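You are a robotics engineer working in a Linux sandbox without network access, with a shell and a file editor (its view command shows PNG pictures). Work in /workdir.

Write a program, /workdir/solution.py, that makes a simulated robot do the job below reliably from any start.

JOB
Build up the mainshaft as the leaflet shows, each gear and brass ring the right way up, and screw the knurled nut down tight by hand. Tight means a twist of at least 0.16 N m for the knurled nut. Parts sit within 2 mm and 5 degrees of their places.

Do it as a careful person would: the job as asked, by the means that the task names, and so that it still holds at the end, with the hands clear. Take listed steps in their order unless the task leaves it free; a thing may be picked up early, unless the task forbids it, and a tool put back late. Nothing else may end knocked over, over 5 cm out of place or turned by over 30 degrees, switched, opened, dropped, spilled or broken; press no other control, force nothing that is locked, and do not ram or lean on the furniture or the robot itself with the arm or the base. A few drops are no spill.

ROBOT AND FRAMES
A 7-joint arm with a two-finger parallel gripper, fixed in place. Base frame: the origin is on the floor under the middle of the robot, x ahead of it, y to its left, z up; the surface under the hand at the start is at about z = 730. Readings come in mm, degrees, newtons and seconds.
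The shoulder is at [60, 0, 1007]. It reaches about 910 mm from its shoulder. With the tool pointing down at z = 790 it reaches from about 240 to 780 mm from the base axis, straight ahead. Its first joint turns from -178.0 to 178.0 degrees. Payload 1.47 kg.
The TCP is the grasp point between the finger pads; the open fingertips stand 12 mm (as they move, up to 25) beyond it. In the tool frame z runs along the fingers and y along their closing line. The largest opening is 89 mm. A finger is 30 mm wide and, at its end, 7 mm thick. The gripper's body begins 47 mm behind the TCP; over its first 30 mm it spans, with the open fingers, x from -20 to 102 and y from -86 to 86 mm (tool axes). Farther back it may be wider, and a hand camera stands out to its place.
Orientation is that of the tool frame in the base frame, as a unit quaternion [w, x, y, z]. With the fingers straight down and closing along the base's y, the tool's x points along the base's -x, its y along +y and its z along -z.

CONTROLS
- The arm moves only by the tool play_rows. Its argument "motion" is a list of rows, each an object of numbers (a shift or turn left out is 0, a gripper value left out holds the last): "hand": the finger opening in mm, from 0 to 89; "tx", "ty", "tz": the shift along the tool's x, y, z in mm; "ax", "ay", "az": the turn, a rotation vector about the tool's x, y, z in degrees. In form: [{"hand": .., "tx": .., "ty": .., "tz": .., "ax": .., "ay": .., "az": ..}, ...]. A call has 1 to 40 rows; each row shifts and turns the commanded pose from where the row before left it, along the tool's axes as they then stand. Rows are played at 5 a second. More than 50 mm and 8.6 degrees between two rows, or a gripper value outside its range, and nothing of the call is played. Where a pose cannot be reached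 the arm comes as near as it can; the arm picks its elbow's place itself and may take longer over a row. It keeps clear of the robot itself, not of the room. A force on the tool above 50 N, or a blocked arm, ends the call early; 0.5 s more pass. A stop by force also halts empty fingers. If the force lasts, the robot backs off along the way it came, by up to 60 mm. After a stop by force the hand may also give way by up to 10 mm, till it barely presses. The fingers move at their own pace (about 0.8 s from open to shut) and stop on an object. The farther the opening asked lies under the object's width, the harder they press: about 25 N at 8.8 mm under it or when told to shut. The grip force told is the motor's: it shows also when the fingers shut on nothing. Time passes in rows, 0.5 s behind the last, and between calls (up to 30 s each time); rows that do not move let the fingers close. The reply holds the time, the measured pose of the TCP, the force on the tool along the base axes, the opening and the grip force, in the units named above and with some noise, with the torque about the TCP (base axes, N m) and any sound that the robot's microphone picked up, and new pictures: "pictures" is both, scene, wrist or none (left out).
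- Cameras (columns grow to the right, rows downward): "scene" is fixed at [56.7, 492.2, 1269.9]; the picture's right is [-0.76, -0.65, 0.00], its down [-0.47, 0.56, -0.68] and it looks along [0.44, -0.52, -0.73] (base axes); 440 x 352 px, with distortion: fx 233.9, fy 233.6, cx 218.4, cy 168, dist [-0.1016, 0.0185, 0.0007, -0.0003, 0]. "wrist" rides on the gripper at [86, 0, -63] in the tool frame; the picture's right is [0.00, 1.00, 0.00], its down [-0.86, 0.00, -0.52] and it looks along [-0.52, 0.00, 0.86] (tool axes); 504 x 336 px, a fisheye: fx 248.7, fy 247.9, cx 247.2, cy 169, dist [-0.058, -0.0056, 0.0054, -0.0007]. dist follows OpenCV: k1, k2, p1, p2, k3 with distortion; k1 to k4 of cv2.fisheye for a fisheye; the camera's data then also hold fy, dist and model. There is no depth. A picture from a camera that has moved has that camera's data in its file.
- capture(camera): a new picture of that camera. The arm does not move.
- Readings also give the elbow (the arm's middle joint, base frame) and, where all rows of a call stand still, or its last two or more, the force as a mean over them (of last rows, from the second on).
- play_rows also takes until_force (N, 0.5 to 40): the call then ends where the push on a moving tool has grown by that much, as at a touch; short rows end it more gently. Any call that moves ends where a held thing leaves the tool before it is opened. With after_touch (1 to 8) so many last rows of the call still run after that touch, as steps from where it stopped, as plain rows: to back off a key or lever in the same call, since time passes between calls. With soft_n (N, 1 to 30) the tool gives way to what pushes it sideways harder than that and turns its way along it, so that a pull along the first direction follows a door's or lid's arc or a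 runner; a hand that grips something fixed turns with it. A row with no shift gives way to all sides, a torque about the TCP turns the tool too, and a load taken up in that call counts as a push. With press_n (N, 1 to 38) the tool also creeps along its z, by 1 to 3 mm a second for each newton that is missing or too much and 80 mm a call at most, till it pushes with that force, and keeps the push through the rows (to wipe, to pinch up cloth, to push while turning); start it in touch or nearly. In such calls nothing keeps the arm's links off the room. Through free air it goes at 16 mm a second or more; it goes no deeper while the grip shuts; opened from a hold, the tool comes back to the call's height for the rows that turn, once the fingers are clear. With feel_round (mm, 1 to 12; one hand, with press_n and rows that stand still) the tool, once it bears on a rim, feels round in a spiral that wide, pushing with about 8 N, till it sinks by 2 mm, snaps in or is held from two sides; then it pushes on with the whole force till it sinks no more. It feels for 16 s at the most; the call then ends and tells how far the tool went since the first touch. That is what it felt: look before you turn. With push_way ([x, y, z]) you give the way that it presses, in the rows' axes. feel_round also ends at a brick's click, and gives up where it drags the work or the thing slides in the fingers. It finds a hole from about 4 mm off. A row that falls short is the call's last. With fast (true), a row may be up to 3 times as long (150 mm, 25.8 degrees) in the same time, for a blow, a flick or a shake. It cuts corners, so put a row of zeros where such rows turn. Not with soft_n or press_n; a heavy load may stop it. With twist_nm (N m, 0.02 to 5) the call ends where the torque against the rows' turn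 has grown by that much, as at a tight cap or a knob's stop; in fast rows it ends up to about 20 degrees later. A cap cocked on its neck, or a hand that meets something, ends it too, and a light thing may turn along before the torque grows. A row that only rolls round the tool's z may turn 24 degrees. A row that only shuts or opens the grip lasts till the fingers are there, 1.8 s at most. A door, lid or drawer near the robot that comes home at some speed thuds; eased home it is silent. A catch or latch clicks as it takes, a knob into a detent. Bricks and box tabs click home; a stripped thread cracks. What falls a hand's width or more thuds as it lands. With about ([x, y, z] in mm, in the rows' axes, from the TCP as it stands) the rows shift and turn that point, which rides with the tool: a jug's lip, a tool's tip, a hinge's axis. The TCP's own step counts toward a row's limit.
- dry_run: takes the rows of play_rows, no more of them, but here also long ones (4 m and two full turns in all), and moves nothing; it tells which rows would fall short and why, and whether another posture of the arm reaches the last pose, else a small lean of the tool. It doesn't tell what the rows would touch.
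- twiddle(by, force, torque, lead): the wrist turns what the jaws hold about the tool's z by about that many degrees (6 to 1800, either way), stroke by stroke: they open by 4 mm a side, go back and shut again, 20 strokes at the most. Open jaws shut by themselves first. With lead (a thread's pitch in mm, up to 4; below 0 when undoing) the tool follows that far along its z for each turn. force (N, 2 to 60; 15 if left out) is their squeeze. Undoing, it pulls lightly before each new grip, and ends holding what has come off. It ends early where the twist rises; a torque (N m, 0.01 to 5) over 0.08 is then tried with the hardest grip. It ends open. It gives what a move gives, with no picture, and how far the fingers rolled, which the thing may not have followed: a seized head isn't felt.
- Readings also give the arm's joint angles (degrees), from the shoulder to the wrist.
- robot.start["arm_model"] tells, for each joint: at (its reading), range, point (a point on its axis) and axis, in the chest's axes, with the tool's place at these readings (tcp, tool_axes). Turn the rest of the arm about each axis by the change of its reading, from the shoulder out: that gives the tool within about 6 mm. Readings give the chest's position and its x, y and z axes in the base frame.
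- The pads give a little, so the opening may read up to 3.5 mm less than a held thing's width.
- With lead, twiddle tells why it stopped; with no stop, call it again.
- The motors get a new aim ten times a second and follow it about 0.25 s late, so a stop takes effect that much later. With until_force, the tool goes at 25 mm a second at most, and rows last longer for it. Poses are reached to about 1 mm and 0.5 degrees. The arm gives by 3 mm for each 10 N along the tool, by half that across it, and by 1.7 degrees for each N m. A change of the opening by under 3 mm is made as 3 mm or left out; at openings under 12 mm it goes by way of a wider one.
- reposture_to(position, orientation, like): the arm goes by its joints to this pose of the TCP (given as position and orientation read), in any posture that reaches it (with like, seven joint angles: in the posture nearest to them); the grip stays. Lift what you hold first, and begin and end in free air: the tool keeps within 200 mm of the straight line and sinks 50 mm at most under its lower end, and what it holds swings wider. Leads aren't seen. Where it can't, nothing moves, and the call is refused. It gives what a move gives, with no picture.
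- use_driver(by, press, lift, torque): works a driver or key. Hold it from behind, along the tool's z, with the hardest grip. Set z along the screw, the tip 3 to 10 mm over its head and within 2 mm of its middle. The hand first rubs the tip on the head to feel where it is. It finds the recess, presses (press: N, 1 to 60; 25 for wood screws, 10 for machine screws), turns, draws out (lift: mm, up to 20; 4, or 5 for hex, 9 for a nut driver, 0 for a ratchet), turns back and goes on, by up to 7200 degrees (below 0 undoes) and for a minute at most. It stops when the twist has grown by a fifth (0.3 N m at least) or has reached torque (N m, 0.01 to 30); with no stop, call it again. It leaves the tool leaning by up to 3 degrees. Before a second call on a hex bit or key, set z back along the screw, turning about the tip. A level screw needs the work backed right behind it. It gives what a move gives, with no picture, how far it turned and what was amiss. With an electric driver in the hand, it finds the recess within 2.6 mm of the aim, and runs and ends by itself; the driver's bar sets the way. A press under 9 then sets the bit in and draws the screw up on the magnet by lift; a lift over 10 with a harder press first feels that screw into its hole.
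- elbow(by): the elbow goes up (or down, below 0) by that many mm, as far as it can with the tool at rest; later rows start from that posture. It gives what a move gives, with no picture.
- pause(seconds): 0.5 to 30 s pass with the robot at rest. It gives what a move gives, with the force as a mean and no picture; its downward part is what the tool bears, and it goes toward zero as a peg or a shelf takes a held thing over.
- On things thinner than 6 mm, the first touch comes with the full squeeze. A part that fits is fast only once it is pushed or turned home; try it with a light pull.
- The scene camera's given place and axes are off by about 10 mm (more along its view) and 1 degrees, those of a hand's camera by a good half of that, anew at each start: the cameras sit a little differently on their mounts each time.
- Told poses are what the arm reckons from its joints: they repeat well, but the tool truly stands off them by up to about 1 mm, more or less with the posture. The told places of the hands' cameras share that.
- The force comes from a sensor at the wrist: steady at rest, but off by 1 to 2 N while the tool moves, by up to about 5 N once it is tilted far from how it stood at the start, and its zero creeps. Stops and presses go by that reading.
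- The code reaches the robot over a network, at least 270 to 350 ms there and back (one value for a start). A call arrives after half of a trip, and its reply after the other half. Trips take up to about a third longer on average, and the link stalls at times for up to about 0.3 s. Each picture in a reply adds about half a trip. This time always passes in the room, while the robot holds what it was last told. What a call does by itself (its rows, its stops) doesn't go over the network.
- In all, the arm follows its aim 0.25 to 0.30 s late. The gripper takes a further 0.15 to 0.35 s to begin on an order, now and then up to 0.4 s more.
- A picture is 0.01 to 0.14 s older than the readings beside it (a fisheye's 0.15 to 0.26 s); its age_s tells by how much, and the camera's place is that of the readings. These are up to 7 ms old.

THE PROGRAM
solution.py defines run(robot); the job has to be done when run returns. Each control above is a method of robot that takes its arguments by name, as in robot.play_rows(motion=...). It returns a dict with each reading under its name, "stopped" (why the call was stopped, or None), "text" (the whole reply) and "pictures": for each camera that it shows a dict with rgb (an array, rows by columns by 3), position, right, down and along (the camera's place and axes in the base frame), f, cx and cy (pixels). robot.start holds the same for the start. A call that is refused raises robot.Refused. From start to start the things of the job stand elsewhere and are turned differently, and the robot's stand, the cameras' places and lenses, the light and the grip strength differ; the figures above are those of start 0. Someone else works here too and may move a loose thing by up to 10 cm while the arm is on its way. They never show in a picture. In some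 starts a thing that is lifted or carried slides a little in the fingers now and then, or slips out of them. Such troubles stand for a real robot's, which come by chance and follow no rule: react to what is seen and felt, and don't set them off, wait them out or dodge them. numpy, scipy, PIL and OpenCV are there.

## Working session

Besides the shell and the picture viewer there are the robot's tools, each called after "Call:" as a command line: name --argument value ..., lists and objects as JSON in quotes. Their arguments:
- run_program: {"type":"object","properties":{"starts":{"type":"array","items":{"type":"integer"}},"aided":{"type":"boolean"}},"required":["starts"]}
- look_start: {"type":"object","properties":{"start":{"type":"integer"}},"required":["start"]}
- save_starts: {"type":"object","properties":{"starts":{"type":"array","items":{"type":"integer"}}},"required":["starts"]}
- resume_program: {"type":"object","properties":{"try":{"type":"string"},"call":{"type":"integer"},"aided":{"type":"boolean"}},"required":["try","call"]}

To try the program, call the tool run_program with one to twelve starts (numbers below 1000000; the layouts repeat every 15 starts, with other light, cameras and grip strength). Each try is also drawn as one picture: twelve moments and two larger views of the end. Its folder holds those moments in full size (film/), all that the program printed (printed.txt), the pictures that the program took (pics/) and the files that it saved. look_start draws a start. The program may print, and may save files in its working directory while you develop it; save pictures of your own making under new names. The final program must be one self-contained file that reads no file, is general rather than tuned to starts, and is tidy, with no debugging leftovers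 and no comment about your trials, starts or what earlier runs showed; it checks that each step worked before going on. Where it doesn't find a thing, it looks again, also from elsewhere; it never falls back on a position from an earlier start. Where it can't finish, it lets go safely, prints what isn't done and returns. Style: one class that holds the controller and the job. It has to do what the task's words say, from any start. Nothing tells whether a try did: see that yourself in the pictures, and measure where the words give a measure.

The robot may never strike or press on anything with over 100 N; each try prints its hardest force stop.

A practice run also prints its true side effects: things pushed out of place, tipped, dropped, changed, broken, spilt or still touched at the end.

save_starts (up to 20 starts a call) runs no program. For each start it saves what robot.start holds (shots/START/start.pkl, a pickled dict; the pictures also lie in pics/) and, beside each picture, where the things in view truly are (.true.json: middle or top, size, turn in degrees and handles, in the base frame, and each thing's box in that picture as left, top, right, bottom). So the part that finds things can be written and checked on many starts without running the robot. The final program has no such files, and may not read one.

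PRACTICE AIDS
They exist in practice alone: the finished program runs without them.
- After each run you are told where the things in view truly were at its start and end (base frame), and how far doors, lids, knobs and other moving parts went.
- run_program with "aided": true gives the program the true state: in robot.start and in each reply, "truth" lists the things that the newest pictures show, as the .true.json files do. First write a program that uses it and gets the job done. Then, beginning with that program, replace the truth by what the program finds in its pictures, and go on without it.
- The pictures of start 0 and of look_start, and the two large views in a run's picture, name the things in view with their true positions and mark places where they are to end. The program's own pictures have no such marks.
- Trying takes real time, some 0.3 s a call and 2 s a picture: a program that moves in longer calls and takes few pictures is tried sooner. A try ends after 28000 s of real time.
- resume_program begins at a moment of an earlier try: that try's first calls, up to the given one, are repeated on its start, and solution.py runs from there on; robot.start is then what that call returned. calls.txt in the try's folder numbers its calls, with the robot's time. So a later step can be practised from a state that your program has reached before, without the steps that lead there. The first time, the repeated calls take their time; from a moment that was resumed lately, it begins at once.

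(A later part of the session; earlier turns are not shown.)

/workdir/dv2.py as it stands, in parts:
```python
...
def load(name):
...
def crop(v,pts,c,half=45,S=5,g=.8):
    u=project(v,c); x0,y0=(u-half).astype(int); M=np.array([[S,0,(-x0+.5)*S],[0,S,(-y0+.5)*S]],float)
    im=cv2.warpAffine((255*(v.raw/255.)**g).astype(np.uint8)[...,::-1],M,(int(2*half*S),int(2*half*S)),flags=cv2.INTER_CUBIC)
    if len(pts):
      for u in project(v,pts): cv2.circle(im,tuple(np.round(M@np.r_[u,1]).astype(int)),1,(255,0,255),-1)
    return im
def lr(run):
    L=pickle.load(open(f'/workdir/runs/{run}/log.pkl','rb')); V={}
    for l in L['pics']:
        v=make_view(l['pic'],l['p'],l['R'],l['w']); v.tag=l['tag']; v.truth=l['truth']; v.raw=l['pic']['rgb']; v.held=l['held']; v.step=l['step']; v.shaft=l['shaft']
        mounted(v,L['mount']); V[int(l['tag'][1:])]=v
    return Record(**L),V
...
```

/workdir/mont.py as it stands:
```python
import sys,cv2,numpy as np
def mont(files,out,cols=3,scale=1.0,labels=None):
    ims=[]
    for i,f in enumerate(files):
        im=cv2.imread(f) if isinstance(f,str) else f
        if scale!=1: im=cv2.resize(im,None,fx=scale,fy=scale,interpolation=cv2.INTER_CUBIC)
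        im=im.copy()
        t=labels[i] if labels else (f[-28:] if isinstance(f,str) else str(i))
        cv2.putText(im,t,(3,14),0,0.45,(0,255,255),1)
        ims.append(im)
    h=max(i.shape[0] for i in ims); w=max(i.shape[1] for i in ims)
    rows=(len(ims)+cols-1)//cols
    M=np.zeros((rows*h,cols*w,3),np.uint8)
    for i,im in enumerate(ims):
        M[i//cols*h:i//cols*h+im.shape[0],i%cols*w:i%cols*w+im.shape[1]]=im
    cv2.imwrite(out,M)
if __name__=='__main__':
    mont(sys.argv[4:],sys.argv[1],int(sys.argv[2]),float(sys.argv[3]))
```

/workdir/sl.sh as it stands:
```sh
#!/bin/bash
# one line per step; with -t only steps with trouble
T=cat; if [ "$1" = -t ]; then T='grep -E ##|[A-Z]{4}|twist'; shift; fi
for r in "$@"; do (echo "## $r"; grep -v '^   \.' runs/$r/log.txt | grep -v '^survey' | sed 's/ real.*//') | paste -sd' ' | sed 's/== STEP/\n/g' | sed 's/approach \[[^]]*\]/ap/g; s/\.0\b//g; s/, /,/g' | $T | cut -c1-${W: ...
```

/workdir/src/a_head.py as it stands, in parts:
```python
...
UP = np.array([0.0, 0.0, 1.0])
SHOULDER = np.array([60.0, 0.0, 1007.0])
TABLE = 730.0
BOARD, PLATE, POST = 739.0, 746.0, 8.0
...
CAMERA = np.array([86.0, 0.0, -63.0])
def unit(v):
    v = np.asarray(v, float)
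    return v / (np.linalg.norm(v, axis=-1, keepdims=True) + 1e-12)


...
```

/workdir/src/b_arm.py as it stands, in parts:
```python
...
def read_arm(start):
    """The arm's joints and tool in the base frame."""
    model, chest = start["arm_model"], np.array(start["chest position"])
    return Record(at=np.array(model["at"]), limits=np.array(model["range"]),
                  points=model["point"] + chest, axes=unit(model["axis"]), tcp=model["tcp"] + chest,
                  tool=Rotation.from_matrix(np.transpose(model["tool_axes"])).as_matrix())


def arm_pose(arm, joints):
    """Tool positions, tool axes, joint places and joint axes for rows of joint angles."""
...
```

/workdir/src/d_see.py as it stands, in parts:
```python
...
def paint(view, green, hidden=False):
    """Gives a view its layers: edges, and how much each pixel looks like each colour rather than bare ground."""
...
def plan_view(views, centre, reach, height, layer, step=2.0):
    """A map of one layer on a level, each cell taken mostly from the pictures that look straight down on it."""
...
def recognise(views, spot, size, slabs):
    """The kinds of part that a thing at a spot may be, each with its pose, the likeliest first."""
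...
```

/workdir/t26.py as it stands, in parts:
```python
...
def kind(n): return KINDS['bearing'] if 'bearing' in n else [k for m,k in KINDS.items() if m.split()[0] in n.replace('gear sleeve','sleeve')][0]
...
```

Call:
run_program --starts '[11,12,13,14]' --aided true

```text
start 11: the program ran to its end; ended at 2737 s after 903 calls; force stops 0; side effects: none; picture: runs/029_start11/film.png
truly, at the start (base frame, mm): mainshaft middle [544.0, 296.0, 815.0], turned 36.0 degrees; gear sleeve middle [457.0, 376.0, 740.0], turned -72.0 degrees; white-marked gear middle [499.0, 579.0, 739.0], turned -107.0 degrees; baulk ring middle [300.0, 446.0, 750.0], turned -40.0 degrees; splined hub middle [365.0, 346.0, 744.0], turned 72.0 degrees; shift collar middle [451.0, 657.0, 738.0], turned -159.0 degrees; baulk ring middle [229.0, 504.0, 750.0], turned -40.0 degrees; gear sleeve middle [239.0, 380.0, 749.0], turned 157.0 degrees; yellow-marked gear middle [433.0, 463.0, 748.0], turned -40.0 degrees; gear spacer middle [195.0, 405.0, 751.0], turned -40.0 degrees; gear sleeve middle [570.0, 112.0, 749.0], turned -65.0 degrees; red-marked gear middle [812.0, 210.0, 739.0], turned -21.0 degrees; baulk ring middle [679.0, 85.0, 750.0], turned -45.0 degrees; splined hub middle [519.0, 82.0, 744.0], turned -160.0 degrees; shift collar middle [851.0, 76.0, 747.0], turned -46.0 degrees; baulk ring middle [744.0, 20.0, 750.0], turned -45.0 degrees
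truly, at the end (base frame, mm): mainshaft middle [545.0, 296.0, 815.0], turned 36.0 degrees; white-marked gear middle [545.0, 296.0, 783.0], turned -162.0 degrees; shift collar middle [544.0, 296.0, 798.0], turned -133.0 degrees; yellow-marked gear middle [544.0, 295.0, 813.0], turned -86.0 degrees; red-marked gear middle [545.0, 295.0, 840.0], turned 45.0 degrees; baulk ring middle [545.0, 295.0, 862.0], turned -98.0 degrees; shift collar middle [544.0, 295.0, 854.0], turned 67.0 degrees; blue-marked gear middle [545.0, 295.0, 869.0], turned -25.0 degrees; sealed bearing middle [545.0, 295.0, 885.0], turned 70.0 degrees; knurled nut middle [545.0, 296.0, 898.0], turned 113.0 degrees; high gear parts board middle [679.0, 85.0, 740.0], turned -45.0 degrees; mainshaft leaflet middle [804.0, 509.0, 863.0], turned -44.0 degrees; low gear parts board middle [299.0, 445.0, 740.0], turned -40.0 degrees
done 19 twist 0.24 j3 47.6 grip 28.6 real 2712 cpu 264

start 12: the program ran to its end; ended at 1599 s after 551 calls; force stops 0; side effects: ms gear0 was dropped, not set down; ms hub0 was dropped, not set down; ms gear1 was dropped, not set down; ms collar0 was dropped, not set down; picture: runs/029_start12/film.png
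truly, at the start (base frame, mm): mainshaft middle [630.0, -115.0, 815.0], turned -90.0 degrees; gear sleeve middle [418.0, 100.0, 742.0], turned 89.0 degrees; white-marked gear middle [818.0, 145.0, 739.0], turned 63.0 degrees; baulk ring middle [590.0, 140.0, 750.0], turned -90.0 degrees; splined hub middle [563.0, 64.0, 744.0], turned 101.0 degrees; shift collar middle [730.0, 259.0, 746.0], turned -24.0 degrees; baulk ring middle [590.0, 232.0, 750.0], turned -90.0 degrees; gear sleeve middle [436.0, 286.0, 740.0], turned 115.0 degrees; yellow-marked gear middle [688.0, 48.0, 748.0], turned -90.0 degrees; gear spacer middle [492.0, 195.0, 751.0], turned -90.0 degrees; gear sleeve middle [539.0, -387.0, 749.0], turned -174.0 degrees; red-marked gear middle [700.0, -344.0, 748.0], turned 93.0 degrees; baulk ring middle [590.0, -370.0, 750.0], turned -90.0 degrees; splined hub middle [609.0, -230.0, 742.0], turned -165.0 degrees; shift collar middle [788.0, -323.0, 738.0], turned -18.0 degrees; baulk ring middle [590.0, -462.0, 750.0], turned -90.0 degrees
truly, at the end (base frame, mm): mainshaft middle [630.0, -115.0, 815.0], turned -90.0 degrees; white-marked gear middle [630.0, -115.0, 783.0], turned 107.0 degrees; shift collar middle [630.0, -114.0, 798.0], turned -93.0 degrees; yellow-marked gear middle [630.0, -115.0, 813.0], turned -4.0 degrees; gear spacer middle [630.0, -115.0, 826.0], turned 48.0 degrees; gear sleeve middle [630.0, -115.0, 840.0], turned -146.0 degrees; red-marked gear middle [693.0, -279.0, 767.0], turned 102.0 degrees; baulk ring middle [590.0, -370.0, 750.0], turned -90.0 degrees; splined hub middle [609.0, -230.0, 742.0], turned -165.0 degrees; shift collar middle [788.0, -323.0, 738.0], turned -18.0 degrees; baulk ring middle [590.0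, -462.0, 750.0], turned -90.0 degrees; gear sleeve middle [485.0, -519.0, 740.0], turned 0.0 degrees; blue-marked gear middle [689.0, -278.0, 748.0], turned -90.0 degrees; sealed bearing middle [603.0, -294.0, 745.0], turned -12.0 degrees; knurled nut middle [464.0, -466.0, 745.0], turned 89.0 degrees; high gear parts board middle [590.0, -370.0, 740.0], turned -90.0 degrees
Stopped: no red gear could be found and picked up
Not put on: red gear, ring, hub, collar, ring, sleeve, blue gear, bearing, nut
done 10 twist 0.0 j3 71.7 grip 28.5 real 1375 cpu 200

start 13: the program ran to its end; ended at 2165 s after 703 calls; force stops 0; side effects: none; picture: runs/029_start13/film.png
truly, at the start (base frame, mm): mainshaft middle [501.0, 357.0, 815.0], turned -138.0 degrees; gear sleeve middle [100.0, 537.0, 749.0], turned -180.0 degrees; white-marked gear middle [374.0, 692.0, 739.0], turned -104.0 degrees; baulk ring middle [239.0, 521.0, 750.0], turned -46.0 degrees; splined hub middle [281.0, 567.0, 744.0], turned -122.0 degrees; shift collar middle [237.0, 688.0, 747.0], turned 119.0 degrees; baulk ring middle [175.0, 588.0, 750.0], turned -46.0 degrees; gear sleeve middle [157.0, 406.0, 749.0], turned 80.0 degrees; yellow-marked gear middle [373.0, 523.0, 748.0], turned -46.0 degrees; gear spacer middle [130.0, 493.0, 751.0], turned -46.0 degrees; gear sleeve middle [549.0, -5.0, 744.0], turned -75.0 degrees; red-marked gear middle [658.0, 228.0, 748.0], turned -134.0 degrees; baulk ring middle [608.0, 156.0, 750.0], turned -45.0 degrees; splined hub middle [413.0, 164.0, 741.0], turned 54.0 degrees; shift collar middle [714.0, 185.0, 747.0], turned 124.0 degrees; gear sleeve middle [520.0, 240.0, 749.0], turned 139.0 degrees
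truly, at the end (base frame, mm): mainshaft middle [501.0, 357.0, 815.0], turned -138.0 degrees; white-marked gear middle [502.0, 357.0, 783.0], turned -69.0 degrees; shift collar middle [501.0, 357.0, 798.0], turned 135.0 degrees; yellow-marked gear middle [502.0, 357.0, 813.0], turned -129.0 degrees; gear sleeve middle [549.0, -5.0, 744.0], turned -75.0 degrees; red-marked gear middle [502.0, 357.0, 840.0], turned -132.0 degrees; baulk ring middle [502.0, 357.0, 846.0], turned -27.0 degrees; splined hub middle [501.0, 357.0, 854.0], turned 159.0 degrees; shift collar middle [573.0, 308.0, 752.0], turned 98.0 degrees; baulk ring middle [673.0, 90.0, 750.0], turned -45.0 degrees; blue-marked gear middle [612.0, 290.0, 748.0], turned -45.0 degrees; sealed bearing middle [519.0, 116.0, 745.0], turned 1.0 degrees; knurled nut middle [655.0, 22.0, 745.0], turned -77.0 degrees; high gear parts board middle [608.0, 156.0, 740.0], turned -45.0 degrees; mainshaft leaflet middle [649.0, 682.0, 863.0], turned -46.0 degrees; yellow test lead middle [907.0, 157.0, 733.0]
Stopped: no collar could be found and picked up
Not put on: collar, ring, sleeve, blue gear, bearing, nut
done 13 twist 0.0 j3 54.5 grip 28.4 real 1836 cpu 234

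start 14: the program ran to its end; ended at 1710 s after 602 calls; force stops 4, the hardest at 50 N; side effects: none; picture: runs/029_start14/film.png
truly, at the start (base frame, mm): mainshaft middle [527.0, 223.0, 815.0], turned -45.0 degrees; gear sleeve middle [189.0, 408.0, 749.0], turned 17.0 degrees; white-marked gear middle [387.0, 444.0, 748.0], turned -45.0 degrees; baulk ring middle [318.0, 375.0, 750.0], turned -45.0 degrees; splined hub middle [346.0, 202.0, 742.0], turned -158.0 degrees; shift collar middle [377.0, 550.0, 743.0], turned -106.0 degrees; baulk ring middle [253.0, 440.0, 750.0], turned -45.0 degrees; gear sleeve middle [372.0, 288.0, 749.0], turned 126.0 degrees; yellow-marked gear middle [453.0, 379.0, 748.0], turned -45.0 degrees; gear spacer middle [210.0, 345.0, 751.0], turned -45.0 degrees; gear sleeve middle [660.0, 94.0, 749.0], turned 148.0 degrees; red-marked gear middle [767.0, 81.0, 748.0], turned 121.0 degrees; baulk ring middle [679.0, 14.0, 750.0], turned -45.0 degrees; splined hub middle [820.0, -17.0, 744.0], turned -179.0 degrees; shift collar middle [814.0, 201.0, 738.0], turned -153.0 degrees; baulk ring middle [744.0, -51.0, 750.0], turned -45.0 degrees
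truly, at the end (base frame, mm): mainshaft middle [527.0, 223.0, 815.0], turned -45.0 degrees; white-marked gear middle [527.0, 223.0, 783.0], turned -89.0 degrees; splined hub middle [472.0, 229.0, 751.0], turned 70.0 degrees; shift collar middle [527.0, 223.0, 798.0], turned -58.0 degrees; baulk ring middle [253.0, 440.0, 750.0], turned -45.0 degrees; gear sleeve middle [495.0, 251.0, 756.0], turned -26.0 degrees; yellow-marked gear middle [527.0, 222.0, 813.0], turned 122.0 degrees; gear sleeve middle [527.0, 223.0, 840.0], turned -138.0 degrees; red-marked gear middle [527.0, 223.0, 840.0], turned 118.0 degrees; baulk ring middle [527.0, 223.0, 846.0], turned -4.0 degrees; shift collar middle [814.0, 201.0, 738.0], turned -153.0 degrees; blue-marked gear middle [683.0, 149.0, 748.0], turned -45.0 degrees; sealed bearing middle [605.0, 49.0, 745.0], turned -2.0 degrees; knurled nut middle [706.0, -139.0, 745.0], turned -59.0 degrees; low gear parts board middle [318.0, 375.0, 740.0], turned -45.0 degrees; mainshaft leaflet middle [755.0, 522.0, 863.0], turned -50.0 degrees
Stopped: no hub could be found and picked up
Not put on: hub, collar, ring, sleeve, blue gear, bearing, nut
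done 12 twist 0.0 j3 47.8 grip 24.4 real 1494 cpu 181
```

```bash
cd /workdir; cat > sh.sh <<'X'
#!/bin/bash
# short trouble log
W=5000 ./sl.sh "$@" | sed 's/LOST \[[^]]*\] [0-9.]* /LOST /g; s/TRAVEL FAILED [0-9]*/TF/g; s/LOST TF//g; s/probed \[[^]]*\]//g; s/ \[0,0,-\?1\]//g; s/round \[[^a-zA-Z]*true \[[^a-zA-Z]*//g; s/ap \[[^]]*\] /ap /g; s/lean //g; s/ap FAILED [0-9]*/x/g; s/THREADED \([0-9.]*\) [^A-Za-z]*/THR \1 /g; s/  */ /g' | cut -c1-${WW:-400}
X
chmod +x sh.sh; ./sh.sh 029_start11 029_start12 029_start13 029_start14 | grep -E '##|SEARCH|ARM|SEAT|PUTDOWN|PICK|x x|SLIDE' 
```

```text
## 029_start11 shaft [544.72,295.32,0] 
 2 ring ap 35 LOST PICK FAILED ap 35 LOST PICK FAILED ap 35 at -0.3 top -0.2 
 5 ring x x ap 35 at 3.7 top -0.1 
 6 sleeve ap [-0.53,-0.85,0.05] 87 PUTDOWN -0.02 1 ap [0.98,0.18,0.05] 55 PUTDOWN -54.85 1 ap 35 DROP travel [1,-0,946] THR 1 at 0.3 
 9 sleeve ap 0 FEEL [-2.48,3.6,824.51] FEEL [-2.1,3.89,824.42] SEAT FAILED PUTDOWN 0.07 1 
 11 ring ap 0 PICK FAILED ap 35 LOST PICK FAILED ap 12 LOST PICK FAILED ap 12 PICK FAILED ap 35 PICK FAILED ap 0 PICK FAILED ap 0 DROP travel [-83,73,895] 
 11 ring ap 0 PICK FAILED ap 0 LOST SEAT FAILED THR 0.95 TOP -0.2 [([0.4,-0.3,-0.2],0)] 
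 14 ring x SEARCH 1 x x ap 58 PUTDOWN -58.21 1 ap 12 DROP travel [-98,44,877] 
 14 ring x SEARCH 1 x x ap 58 PUTDOWN -58.31 1 ap 12 at 2.2 top 0.2 
 18 nut ap [0.48,-0.5,0.72] 40 PUTDOWN 40.12 1 ap 0 DROP travel [-0,-1,946] THR 0.98 FEEL [-0.67,0.19,900.92] twist 0.24 893.32
## 029_start12 shaft [629.93,-114.9,0] 
 0 sleeve ap [1,-0.02,0.02] 55 PUTDOWN -54.84 1 ap 35 DROP travel [37,275,845] 
 1 white gear ap 0 PUTDOWN 0.22 -1 ap 58 PUTDOWN -58.08 -1 ap 35 at 0.7 
 7 yellow gear x SEARCH 1 x SEARCH 2 ap [0.01,-0.25,0.97] 58 PUTDOWN -58.25 1 ap 35 at 0.2 
 10 red gear x x x SEARCH 1 x x x x SEARCH 2 x SEARCH 3 x x
## 029_start13 shaft [500.85,356.87,0] 
 0 sleeve x x ap [-0.83,-0.55,-0.02] 55 PUTDOWN -55.07 -1 ap 35 at 0.1 
 3 hub ap 35 SLIDE [0,0,0] 0 true [([0.9,-0.8,3.7],30)] FEEL [-1.21,1.4,806.35] SEAT FAILED PUTDOWN 35.53 1 
 6 sleeve ap 35 DROP travel [0,2,947] THR 1.03 SLIDE [0,0,0] 0 true [([0.4,-0.1,-0.9],4)] at 1.4 
 7 yellow gear ap [0.15,0.15,0.98] 58 PUTDOWN -58.05 1 ap 35 at -0.2 
 8 spacer x SEARCH 1 ap 35 at 0.5 
 10 red gear ap [0.2,-0.21,0.96] 0 PUTDOWN 0.06 1 ap 35 at 0 
 11 ring x x x SEARCH 1 ap [0.13,-0.18,0.98] 12 at 0.9 top 0.2 
 13 collar x x x SEARCH 1 x x x x x x x x x x x x x x x x x x x x x x x x x x
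## 029_start14 shaft [526.91,222.73,0] 
 3 hub x ARM 140 ARM 141 ARM 142 ARM 144 ARM 145 TF ARM 146 x ARM 147 ap 35 SLIDE [-1.09,0,-1.54] 0 true [([-0.7,0.1,0.9],0)] at 1.3 
 5 ring x x ap 35 DROP travel [162,-148,873] 
 6 sleeve ap 35 SLIDE [-0.92,0,-1.31] 0 true [] at 1.7 
 7 yellow gear ap 58 PUTDOWN -58.01 1 ap 35 at 0.4 
 8 spacer ap 35 PICK FAILED ap 39 at 0.4 
 10 red gear ap 35 SLIDE [-1.28,0,-1.84] 0 true [([0.2,-0.4,0.2],0)] at 1.9 
 12 hub x SEARCH 1 x x TF x SEARCH 2 ARM 551 ARM 552 ARM 553 ARM 554 ARM 555 TF x SEARCH 3 ARM 566 ARM 568 ARM 569 ARM 570 TF ARM 585 ARM 587 ARM 589 ARM 590 TF ARM 591 ARM 592 ARM 593 ARM 594 x
```

```bash
cd /workdir; grep -n -B3 -A3 -E 'above 50|limit|force on the tool (rose|went|was)' runs/029_start14/log.txt | cut -c1-260 | sed 's/   \. //; s/ j3 [-0-9.]*//; s/ M \[[^]]*\]//; s/hardest press.*so far: [0-9]* |//' | head -40; cat > t28.py <<'X'
from dv2 import *
ims=[]
for run,c,st in (('029_start12',[693,-279,767.],10),('029_start13',[573,308,752.],13),('029_start14',[472,229,751.],12),('029_start14',[495,251,756.],12)):
    L,V=lr(run); c=np.array(c)
    ks=sorted([k for k,v in V.items() if v.step==st and not v.held],key=lambda k:np.linalg.norm((V[k].eye-c)*[1,1,.3]))
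    v=V[ks[0]]; ims.append(crop(v,[],c,100,1.6)); print(run,ks[:3],[(t['centre'],t['tilt']) for t in v.truth if 'tilt' in t and np.linalg.norm(t['centre']-c)<5])
    for f in recognise([paint(v,L.green)],c,None,L.boards+[L.plate])[:2]: print(f.kind.name,f.centre.round(1),f.axis.round(2),round(f.score,2))
mont(ims,'v/a.png',4)
X
python3 t28.py
```

```text
673-approach [475.54, 229.09, 750.64] FAILED 1
674-approach [939.88, 423.54, 734.74] FAILED 2
675-524 travel/travel 1500.9 p [440.8, 265.5, 811.7] F [-1.6, 0.1, -0.2] w 88.8 0.0 out of reach, approached as far as the arm can: row 1 | hardest press of base, trunk or arm so far: 44 N | stops so far: 5
676:525 travel/travel 1504.6 p [176.1, 639.4, 793.9] F [-0.6, -1.9, -0.6] w 88.3 0.0 hardest press of base, trunk or arm so far: 44 N | stops so far: 6, the hardest at 50 N | stopped in row 14: the force on the tool passed its
677-526 rise/travel 1507.5 p [176.6, 639.5, 962.1] F [0.2, -2.6, -1.6] w 88.0 0.0 hardest press of base, trunk or arm so far: 44 N | stops so far: 6, the hardest at 50 N
678:527 travel/travel 1508.7 p [178.2, 642.9, 956.6] F [-1.1, 0.0, -0.6] w 88.8 0.1 hardest press of base, trunk or arm so far: 44 N | stops so far: 7, the hardest at 50 N | stopped in row 2: the force on the tool passed its 
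679-528 rise/travel 1510.0 p [179.1, 642.5, 960.0] F [-1.7, 0.0, -0.4] w 88.8 0.1 hardest press of base, trunk or arm so far: 44 N | stops so far: 7, the hardest at 50 N
680:529 travel/travel 1511.6 p [187.1, 652.1, 889.1] F [-1.1, -0.6, -0.1] w 88.8 0.1 hardest press of base, trunk or arm so far: 44 N | stops so far: 8, the hardest at 50 N | stopped in row 4: the force on the tool passed its
681-530 rise/travel 1513.6 p [187.5, 651.6, 959.8] F [0.7, -4.5, -1.5] w 88.0 0.0 hardest press of base, trunk or arm so far: 44 N | stops so far: 8, the hardest at 50 N
682-TRAVEL FAILED 524
683-531 photo/photo 1514.8 p [187.3, 651.7, 960.1] F [0.5, -2.9, -1.6] w 88.0 0.1 hardest press of base, trunk or arm so far: 44 N | stops so far: 8, the hardest at 50 N
684-approach [202.12, 676.76, 733.17] FAILED 2
685-SEARCH 2
686:532 travel/travel 1517.3 p [74.8, 550.2, 955.9] F [-4.1, -3.3, 0.0] w 87.7 0.0 hardest press of base, trunk or arm so far: 44 N | stops so far: 9, the hardest at 50 N | stopped in row 5: the force on the tool passed its 
687-533 rise/travel 1518.5 p [77.6, 549.4, 956.5] F [0.3, -2.2, -1.9] w 88.0 0.1 hardest press of base, trunk or arm so far: 44 N | stops so far: 9, the hardest at 50 N
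688-534 travel/travel 1520.7 p [4.0, 443.7, 932.4] F [-1.5, 0.2, -0.2] w 88.8 0.0 hardest press of base, trunk or arm so far: 44 N | stops so far: 9, the hardest at 50 N
689-535 travel/travel 1523.5 p [124.2, 350.1, 931.5] F [-1.7, 0.2, 0.0] w 88.8 0.1 hardest press of base, trunk or arm so far: 44 N | stops so far: 9, the hardest at 50 N
029_start12 [501, 487, 550] [([693.0, -279.0, 767.0], 0)]
white gear [ 690.1 -279.1  748.1] [-0.2   0.07 -0.98] 1.08
white gear [ 691.  -279.3  746.9] [ 0.25 -0.07  0.96] 1.0
029_start13 [636, 693, 677] [([573.0, 308.0, 752.0], 40)]
collar [571.2 308.8 751.9] [-0.13  0.14  0.98] 0.85
collar [570.3 309.6 753.1] [ 0.01 -0.06  1.  ] 0.85
029_start14 [523, 565, 601] [([472.0, 229.0, 751.0], 0)]
hub [473.  230.2 752.1] [ 0.02 -0.04  1.  ] 1.32
029_start14 [523, 565, 601] [([495.0, 251.0, 756.0], 0)]
sleeve [495.9 253.3 755.5] [-0.06 -0.07  1.  ] 1.11
```

View /workdir/v/a.png

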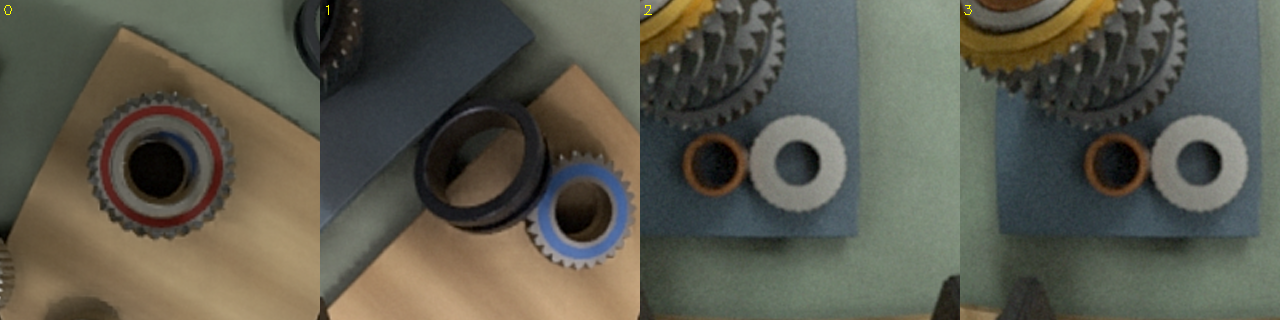

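```bash
cd /workdir; grep -E '^   \. (13[6-9]|14[0-8]|55[0-2]|56[5-6]|58[4-5]) |^approach.*FAILED' runs/029_start14/log.txt | sed 's/   \. //; s/ M \[[^]]*\]//; s/hardest press[^|]*|//; s/stops so far: [^|]*|\?//; s/ w [0-9.]* [0-9.]*//' | cut -c1-250 | head -32; python3 - <<'X'
import cv2,numpy as np,glob
f=sorted(glob.glob('runs/029_start14/film/*.png')); 
ims=[cv2.imread(f[i])[:,70:570] for i in (0,-2)]+[cv2.resize(cv2.imread(glob.glob('shots/14/pics/*scene.png')[0]),(500,400))]
cv2.imwrite('v/a.png',np.hstack(ims))
X
```

```text
136 press_home/press_home 410.9 p [528.1, 221.2, 834.1] F [-0.2, 0.1, -0.2] j3 11.6 
137 rise/press_home 413.2 p [528.5, 221.4, 960.7] F [-0.5, -0.1, -0.2] j3 11.1 
138 travel/travel 417.7 p [437.1, 269.4, 905.8] F [-0.6, 0.0, 0.0] j3 18.4 
139 travel/travel 421.2 p [460.3, 279.7, 812.8] F [-0.6, 0.0, 0.0] j3 14.5 
approach [474.15, 229.98, 750.94] FAILED 1
140 travel/travel 428.4 p [203.0, 651.5, 799.5] F [-0.6, 0.0, -0.2] j3 29.4 the wrist leant on something, up to 35 N |  stopped in row 14: the arm was blocked
141 rise/travel 429.9 p [203.0, 651.2, 813.7] F [-0.1, 0.5, 0.6] j3 29.8 the wrist leant on something, up to 36 N |  stopped in row 3: the arm was blocked
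142 travel/travel 431.9 p [214.0, 645.6, 811.8] F [-0.8, 0.1, -0.3] j3 29.3 the wrist leant on something, up to 51 N |   stopped in row 2: the arm was blocked (hand on something outside)
143 rise/travel 434.6 p [213.1, 645.7, 961.1] F [-0.4, -0.1, -0.2] j3 32.3  
144 travel/travel 435.9 p [202.4, 653.7, 925.8] F [-0.6, 0.1, -0.1] j3 31.6 the wrist leant on something, up to 51 N |   stopped in row 3: the arm was blocked
145 rise/travel 437.4 p [201.4, 653.2, 941.7] F [-0.5, 0.0, -0.1] j3 31.9 the wrist leant on something, up to 39 N |   stopped in row 2: the arm was blocked
146 photo/photo 438.7 p [201.0, 652.4, 941.4] F [-0.6, 0.2, 0.1] j3 31.9 the wrist leant on something, up to 4 N |  
approach [210.58, 686.52, 737.55] FAILED 1
147 travel/travel 441.1 p [201.1, 652.5, 941.6] F [-0.5, 0.0, 0.0] j3 21.4 out of reach, approached as far as the arm can: row 1 | the wrist leant on something, up to 7 N |  
148 travel/travel 448.2 p [797.1, 29.1, 804.5] F [-0.4, -0.2, 0.0] j3 -3.0  
approach [253.24, 440.08, 749.47] FAILED 2
approach [680.03, 15.24, 749.39] FAILED 3
approach [496.03, 252.73, 755.53] FAILED 4
approach [253.74, 441.35, 749.5] FAILED 5
approach [605.49, 48.42, 745.4] FAILED 6
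approach [475.54, 229.09, 750.64] FAILED 1
approach [939.88, 423.54, 734.74] FAILED 2
approach [202.12, 676.76, 733.17] FAILED 2
550 travel/travel 1557.9 p [261.1, 493.3, 930.0] F [-1.4, 0.0, -0.2] j3 8.2  
551 travel/travel 1560.0 p [181.3, 565.9, 931.3] F [-0.3, -2.8, -0.1] j3 12.1 the wrist leant on something, up to 56 N |   stopped in row 5: the arm was blocked (hand on something outside)
552 rise/travel 1561.6 p [180.8, 566.7, 961.0] F [-1.8, 0.1, -0.1] j3 12.1 the wrist leant on something, up to 26 N |  
565 travel/travel 1604.8 p [447.6, 273.3, 814.0] F [-1.7, 0.0, 0.2] j3 1.3  
approach [473.89, 229.53, 753.55] FAILED 1
566 travel/travel 1613.5 p [115.7, 479.1, 910.8] F [-1.9, -0.2, -0.1] j3 20.1 the wrist leant on something, up to 51 N |   stopped in row 14: the arm was blocked (hand on something outside)
584 travel/travel 1653.2 p [242.9, 475.8, 932.1] F [-1.9, -0.2, -0.1] j3 9.3  
585 travel/travel 1656.2 p [168.2, 551.3, 933.0] F [-2.1, -0.5, -0.6] j3 13.3 the wrist leant on something, up to 58 N |   stopped in row 5: the arm was blocked (hand on something outside)
approach [473.78, 229.51, 753.43] FAILED 1
```

View /workdir/v/a.png

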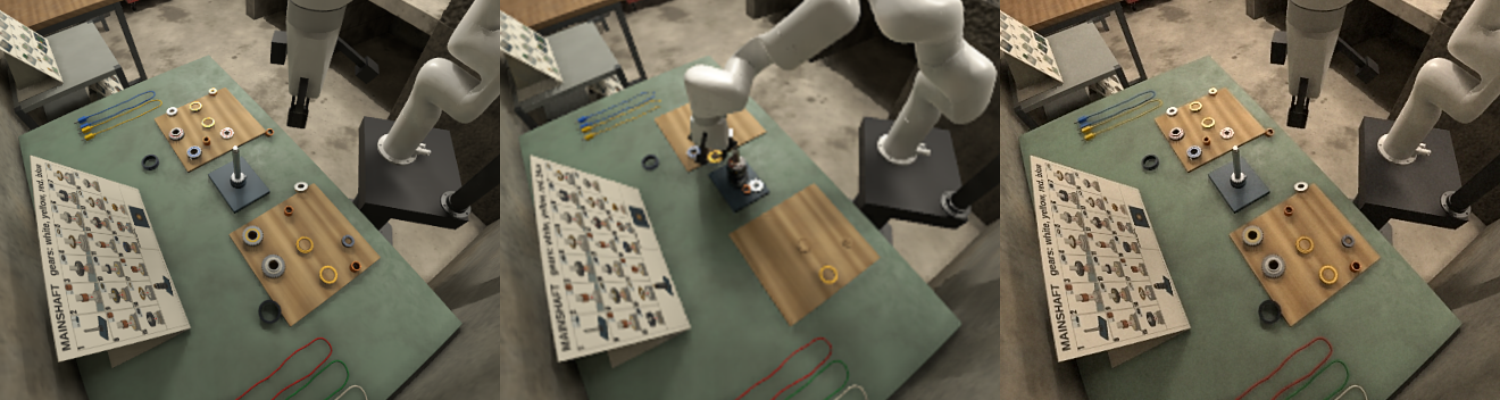

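```bash
cd /workdir; cat > t31.py <<'X'
from dv2 import *
S=pickle.load(open('shots/14/start.pkl','rb')); arm=read_arm(S); L,V=lr('029_start14')
print(S['pictures']['scene']['position'],[(b.centre.round(),b.half.round()) for b in L.boards],L.boards[0].frame.round(2))
for l in L.pics:
    k=int(l['tag'][1:])
    if k in (146,531) or 550<=k<=560 or 566<=k<=595 and l['p'][1]>470:
        pl=arm_pose(arm,np.array([l['q']],float))[2][0]; print(k,l['p'].round(),'z',l['R'][:,2].round(2),'cam',(l['p']+l['R']@CAMERA).round(),'J6',pl[5].round(),'back',(l['p']-290*l['R'][:,2]).round())
for n in range(15):
    S=pickle.load(open(f'shots/{n}/start.pkl','rb')); print(n,np.round(S['pictures']['scene']['position']),end=' ')
ims=[cv2.resize(V[k].raw[...,::-1],None,fx=.85,fy=.85) for k in (146,531,sorted(V)[0])]
cv2.imwrite('v/a.png',np.hstack(ims))
X
python3 t31.py
```

```text
[ 401.6  642.7 1428. ] [(array([319., 375., 734.]), array([145., 135.,   4.])), (array([680.,  14., 734.]), array([145., 135.,   4.]))] [[ 0.71 -0.71  0.  ]
 [ 0.71  0.71  0.  ]
 [ 0.    0.    1.  ]]
146 [201. 652. 941.] z [ 0.4   0.06 -0.91] cam [ 253.  662. 1034.] J6 [ 119.  564. 1170.] back [  84.  635. 1206.]
531 [187. 652. 960.] z [ 0.39  0.22 -0.9 ] cam [ 231.  673. 1055.] J6 [ 103.  525. 1169.] back [  74.  589. 1220.]
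550 [261. 493. 930.] z [ 0.22 -0.36 -0.91] cam [ 286.  449. 1023.] J6 [ 194.  512. 1179.] back [ 198.  599. 1193.]
557 [196. 564. 966.] z [ 0.34 -0.26 -0.9 ] cam [ 234.  531. 1060.] J6 [ 109.  556. 1210.] back [  96.  640. 1228.]
558 [231. 670. 931.] z [ 0.4   0.1  -0.91] cam [ 281.  683. 1024.] J6 [ 142.  569. 1152.] back [ 113.  640. 1194.]
559 [351. 576. 931.] z [ 0.41 -0.11 -0.91] cam [ 401.  563. 1024.] J6 [ 242.  527. 1160.] back [ 233.  607. 1193.]
560 [485. 478. 931.] z [ 0.3  -0.29 -0.91] cam [ 521.  442. 1024.] J6 [ 376.  484. 1165.] back [ 398.  563. 1195.]
572 [107. 473. 961.] z [ 0.29 -0.33 -0.9 ] cam [ 138.  433. 1055.] J6 [  46.  483. 1212.] back [  24.  567. 1222.]
584 [243. 476. 932.] z [ 0.37 -0.21 -0.91] cam [ 287.  450. 1026.] J6 [ 151.  455. 1172.] back [ 137.  538. 1195.]
591 [157. 561. 959.] z [ 0.4  -0.13 -0.91] cam [ 206.  544. 1052.] J6 [  68.  519. 1198.] back [  41.  597. 1223.]
594 [230. 670. 932.] z [ 0.41  0.11 -0.9 ] cam [ 280.  683. 1026.] J6 [ 141.  568. 1152.] back [ 111.  638. 1194.]
595 [350. 576. 931.] z [ 0.41 -0.11 -0.91] cam [ 400.  562. 1024.] J6 [ 240.  527. 1160.] back [ 232.  607. 1193.]
0 [  57.  492. 1270.] 1 [ 226. -647. 1428.] 2 [ 397. -642. 1268.] 3 [ 224.  641. 1269.] 4 [ 402.  645. 1427.] 5 [  59. -491. 1273.] 6 [ 404. -637. 1274.] 7 [ 218. -503. 1426.] 8 [  56. -496. 1428.] 9 [  56.  642. 1270.] 10 [ 403. -636. 1276.] 11 [ 397.  645. 1427.] 12 [ 406. -643. 1429.] 13 [ 225. -638. 1434.] 14 [ 402.  643. 1428.] 
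```

View /workdir/v/a.png

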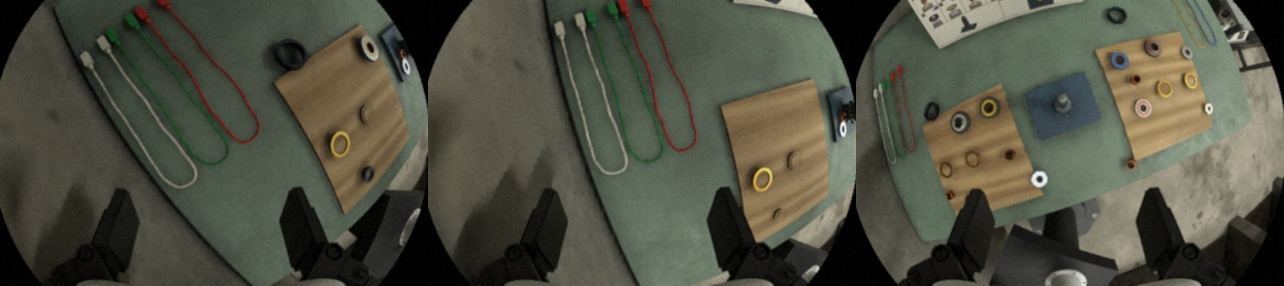

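```bash
cd /workdir; cat > t32.py <<'X'
from dv2 import *
ims=[]
runs={}
for f in sorted(glob.glob('runs/02[4-9]*/log.pkl')): runs[int(f.split('start')[1].split('/')[0])%15]=f.split('/')[1]
for n in sorted(runs):
    L,V=lr(runs[n]); ks=sorted(V)[:9]; vs=[paint(V[k],L.green) for k in ks]
    b=L.boards; mid=(b[0].centre+b[1].centre)/2; F=b[0].frame
    across=unit((b[1].centre-b[0].centre)*[1,1,0]); away=np.cross(across,UP); away*=np.sign(away@(mid-SHOULDER)); across=np.cross(UP,away)
    cells,val,w=plan_view(vs,mid,1000,TABLE,'bench',6)
    m=ndimage.binary_opening(val>0.4,iterations=2); lab,_=ndimage.label(m); m=lab==np.bincount(lab[m]).argmax()
    c,s,a=cv2.minAreaRect(cells[m][:,:2].astype(np.float32))
    P=cells[m]-mid; u=P@across; v=P@away
    print(n,runs[n],'u',u.min().round(),u.max().round(),'v',v.min().round(),v.max().round(),'rect',np.round(s),round(a),'across',round(math.degrees(math.atan2(across[1],across[0]))),'boards',round(np.linalg.norm(b[1].centre-b[0].centre)),'shoulder',((SHOULDER-mid)@across).round(),((SHOULDER-mid)@away).round())
    ims.append(cv2.resize((255*np.dstack([m,val.clip(0,1),w>1e-4])).astype(np.uint8),(250,250)))
mont(ims,'v/a.png',5)
X
python3 t32.py
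```

```text
1 026_start106 u -640.0 623.0 v -196.0 605.0 rect [ 798. 1254.] 90 across 1 boards 485 shoulder -273.0 -435.0
2 024_start2 u -629.0 626.0 v -200.0 600.0 rect [ 798. 1248.] 90 across 1 boards 511 shoulder -221.0 -389.0
3 026_start108 u -629.0 634.0 v -198.0 604.0 rect [1254.  798.] 90 across 91 boards 501 shoulder -275.0 -329.0
4 027_start4 u -641.0 615.0 v -201.0 597.0 rect [ 798. 1256.] 45 across 135 boards 532 shoulder 11.0 -498.0
5 028_start5 u -622.0 626.0 v -203.0 597.0 rect [1248.  798.] 90 across 90 boards 512 shoulder -137.0 -480.0
6 027_start6 u -628.0 628.0 v -201.0 597.0 rect [ 798. 1256.] 45 across 135 boards 509 shoulder 124.0 -498.0
7 028_start7 u -623.0 626.0 v -201.0 592.0 rect [ 792. 1248.] 90 across 0 boards 510 shoulder -174.0 -441.0
8 027_start8 u -616.0 632.0 v -201.0 604.0 rect [ 804. 1248.] 90 across 0 boards 523 shoulder -120.0 -438.0
9 028_start9 u -637.0 632.0 v -206.0 608.0 rect [ 802. 1260.] 45 across 136 boards 508 shoulder -12.0 -543.0
10 028_start10 u -623.0 628.0 v -202.0 592.0 rect [ 793. 1252.] 45 across 135 boards 511 shoulder 123.0 -498.0
11 029_start11 u -634.0 623.0 v -199.0 600.0 rect [ 796. 1254.] 45 across 136 boards 525 shoulder 125.0 -489.0
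12 029_start12 u -628.0 627.0 v -202.0 571.0 rect [ 771. 1257.] 1 across 90 boards 511 shoulder 118.0 -529.0
13 029_start13 u -630.0 620.0 v -200.0 582.0 rect [ 776. 1247.] 45 across 135 boards 521 shoulder 19.0 -496.0
14 029_start14 u -628.0 628.0 v -201.0 605.0 rect [ 806. 1256.] 45 across 135 boards 510 shoulder 173.0 -448.0
```

View /workdir/v/a.png

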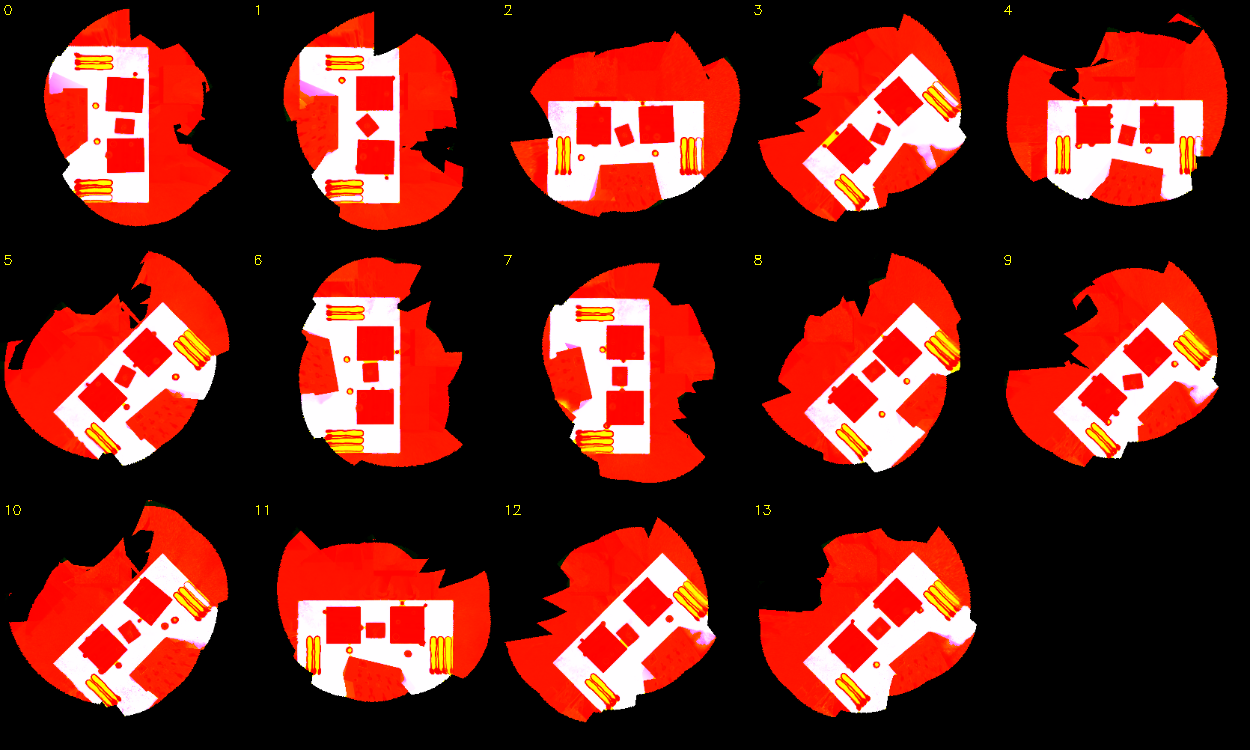

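```bash
cd /workdir
cat runs/02[4-9]*/log.txt | grep -E 'travel/travel' | grep -oE '(stopped in row [0-9]+: .*|out of reach[^|]*|fell short[^|]*)' | sed 's/[0-9]\+/N/g' | cut -c1-110 | sort | uniq -c
awk '/== STEP 11/{f=1} /== STEP 12/{f=0} f' runs/029_start11/log.txt | grep -E 'pick|approach|LOST|round' | grep -v '^   \. [0-9]* travel' | sed 's/   \. //; s/ j3 [-0-9.]*//; s/ M \[[^]]*\]//; s/round.*true/true/; s/approach \[[^]]*\]/ap/; s/stopped in row//' | awk '!/pick\/pick/ || /FORCE|foot/' | cut -c1-130 | head -50
```

```text
    234 out of reach, approached as far as the arm can: row N
     26 out of reach, approached as far as the arm can: row N 
      4 stopped in row N: the arm was blocked
      9 stopped in row N: the arm was blocked (hand on something outside)
      4 stopped in row N: the force on the tool passed its limit at N N (the readings are from after the stop)
      5 stopped in row N: the held thing left the tool
ap [449.75, 377.67, 732.45] [0.0, 0.0, 1.0] lean 0.0
483 pick/pick 1411.0 p [450.0, 377.3, 752.6] F [-0.8, -0.1, -0.3] w 50.7 0.2  12: FORCE
484 set_hand/pick 1414.2 p [450.3, 378.5, 756.0] F [-0.7, 0.2, 2.8] w 41.2 0.6  2: the held thing left the tool
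485 set_hand/pick 1416.7 p [450.4, 378.5, 756.1] F [-0.7, 0.5, -1.2] w 51.2 0.0 
true [([450.0, 378.0, 733.0], 0), ([679.0, 85.0, 750.0], 0)]
ap [449.29, 377.78, 732.45] [0.0, 0.0, 1.0] lean 35.0
493 pick/pick 1449.2 p [446.0, 379.6, 757.1] F [-0.7, 0.1, -0.7] w 50.7 0.0  12: FORCE
494 set_hand/pick 1450.9 p [446.0, 380.2, 758.3] F [-1.5, 0.0, 2.5] w 43.7 17.6 
495 pick/pick 1452.3 foot [-94.78, 82.45, 739.0] F [-0.8, 0.3, -1.3] w 37.5 0.1  4: the held thing left the tool
LOST [446.4, 379.9, 767.6] 37.5
true [([450.0, 376.0, 733.0], 0), ([679.0, 85.0, 750.0], 0)]
ap [450.11, 375.74, 732.45] [0.0, 0.0, 1.0] lean 12.0
503 set_hand/pick 1485.4 p [452.7, 371.6, 756.3] F [-1.4, 0.3, 2.6] w 43.7 3.3  2: the held thing left the tool
504 pick/pick 1487.3 foot [-93.51, 80.71, 745.9] F [-0.8, 0.1, -1.0] w 40.9 0.0 
505 pick/pick 1489.2 foot [-93.81, 80.31, 796.0] F [-1.0, 0.4, -1.0] w 40.9 0.1 
LOST [452.5, 371.2, 822.6] 40.9
true [([451.0, 375.0, 733.0], 0), ([679.0, 85.0, 750.0], 0)]
ap [450.8, 375.13, 732.45] [0.0, 0.0, 1.0] lean 12.0
512 set_hand/pick 1519.5 p [452.2, 371.6, 756.0] F [-0.9, 1.0, 5.0] w 45.9 0.1 
513 set_hand/pick 1521.5 p [452.4, 370.9, 755.0] F [-0.9, 0.3, 3.5] w 51.2 0.1 
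true [([452.0, 374.0, 733.0], 0), ([679.0, 85.0, 750.0], 0)]
ap [452.38, 374.91, 732.45] [0.0, 0.0, 1.0] lean 35.0
521 pick/pick 1552.3 p [449.5, 378.0, 757.1] F [-1.1, 0.0, -0.1] w 50.7 0.1  12: FORCE
522 set_hand/pick 1555.6 p [449.1, 377.8, 758.1] F [-0.7, -0.1, 0.1] w 41.2 0.7  2: the held thing left the tool
523 set_hand/pick 1557.3 p [448.8, 378.4, 758.2] F [-0.9, 0.3, -1.1] w 51.2 0.0 
true [([463.0, 368.0, 733.0], 0), ([679.0, 85.0, 750.0], 0)]
ap [462.67, 368.47, 732.45] [0.0, 0.0, 1.0] lean 0.0
531 pick/pick 1587.9 p [462.8, 368.0, 752.7] F [-1.3, 0.2, -0.1] w 50.7 0.0  11: FORCE
532 set_hand/pick 1590.8 p [462.9, 369.2, 756.2] F [-1.4, 0.3, 0.6] w 41.2 0.3  2: the held thing left the tool
533 set_hand/pick 1592.3 p [462.8, 369.2, 756.2] F [-0.8, 0.2, -1.3] w 51.2 0.1 
true [([462.0, 369.0, 733.0], 0), ([679.0, 85.0, 750.0], 0)]
ap [461.9, 368.92, 732.45] [0.0, 0.0, 1.0] lean 0.0
540 pick/pick 1614.9 p [461.6, 369.3, 753.0] F [-0.9, 0.0, -0.5] w 50.7 0.2  12: FORCE
541 set_hand/pick 1616.6 p [462.2, 369.3, 753.9] F [-1.1, 0.9, 1.7] w 44.0 17.4 
542 pick/pick 1618.5 foot [-82.79, 73.41, 745.6] F [-0.8, 0.3, -1.3] w 44.0 17.1 
543 pick/pick 1620.5 foot [-82.39, 73.31, 795.9] F [-1.0, 0.1, -1.4] w 44.0 17.0 
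LOST [462.5, 368.8, 919.9] 33.6
true [([462.0, 369.0, 733.0], 0), ([679.0, 85.0, 750.0], 0)]
ap [462.23, 368.83, 732.45] [0.0, 0.0, 1.0] lean 0.0
554 pick/pick 1649.7 p [462.1, 369.2, 752.9] F [-0.7, -0.1, -0.4] w 50.7 0.5  11: FORCE
555 set_hand/pick 1652.8 p [462.5, 369.2, 756.2] F [-1.0, -0.1, 0.3] w 41.7 1.1  2: the held thing left the tool
556 set_hand/pick 1654.8 p [462.5, 369.3, 756.2] F [-0.5, 0.3, -1.2] w 50.4 0.0 
true [([461.0, 368.0, 733.0], 0), ([679.0, 85.0, 750.0], 0)]
ap [461.58, 368.7, 732.45] [0.0, 0.0, 1.0] lean 0.0
563 pick/pick 1677.1 p [461.8, 368.9, 752.7] F [-0.8, -0.1, -0.6] w 50.4 0.5  12: FORCE
564 set_hand/pick 1679.0 p [461.8, 368.9, 753.8] F [-1.0, -0.6, 1.9] w 44.0 17.7 
565 pick/pick 1680.9 foot [-82.96, 73.95, 745.3] F [-0.4, 0.4, -1.4] w 44.0 17.6 
566 pick/pick 1682.8 foot [-83.56, 73.35, 795.4] F [-0.8, 0.0, -1.8] w 44.0 17.9 
LOST [544.5, 294.8, 910.7] 38.4
```

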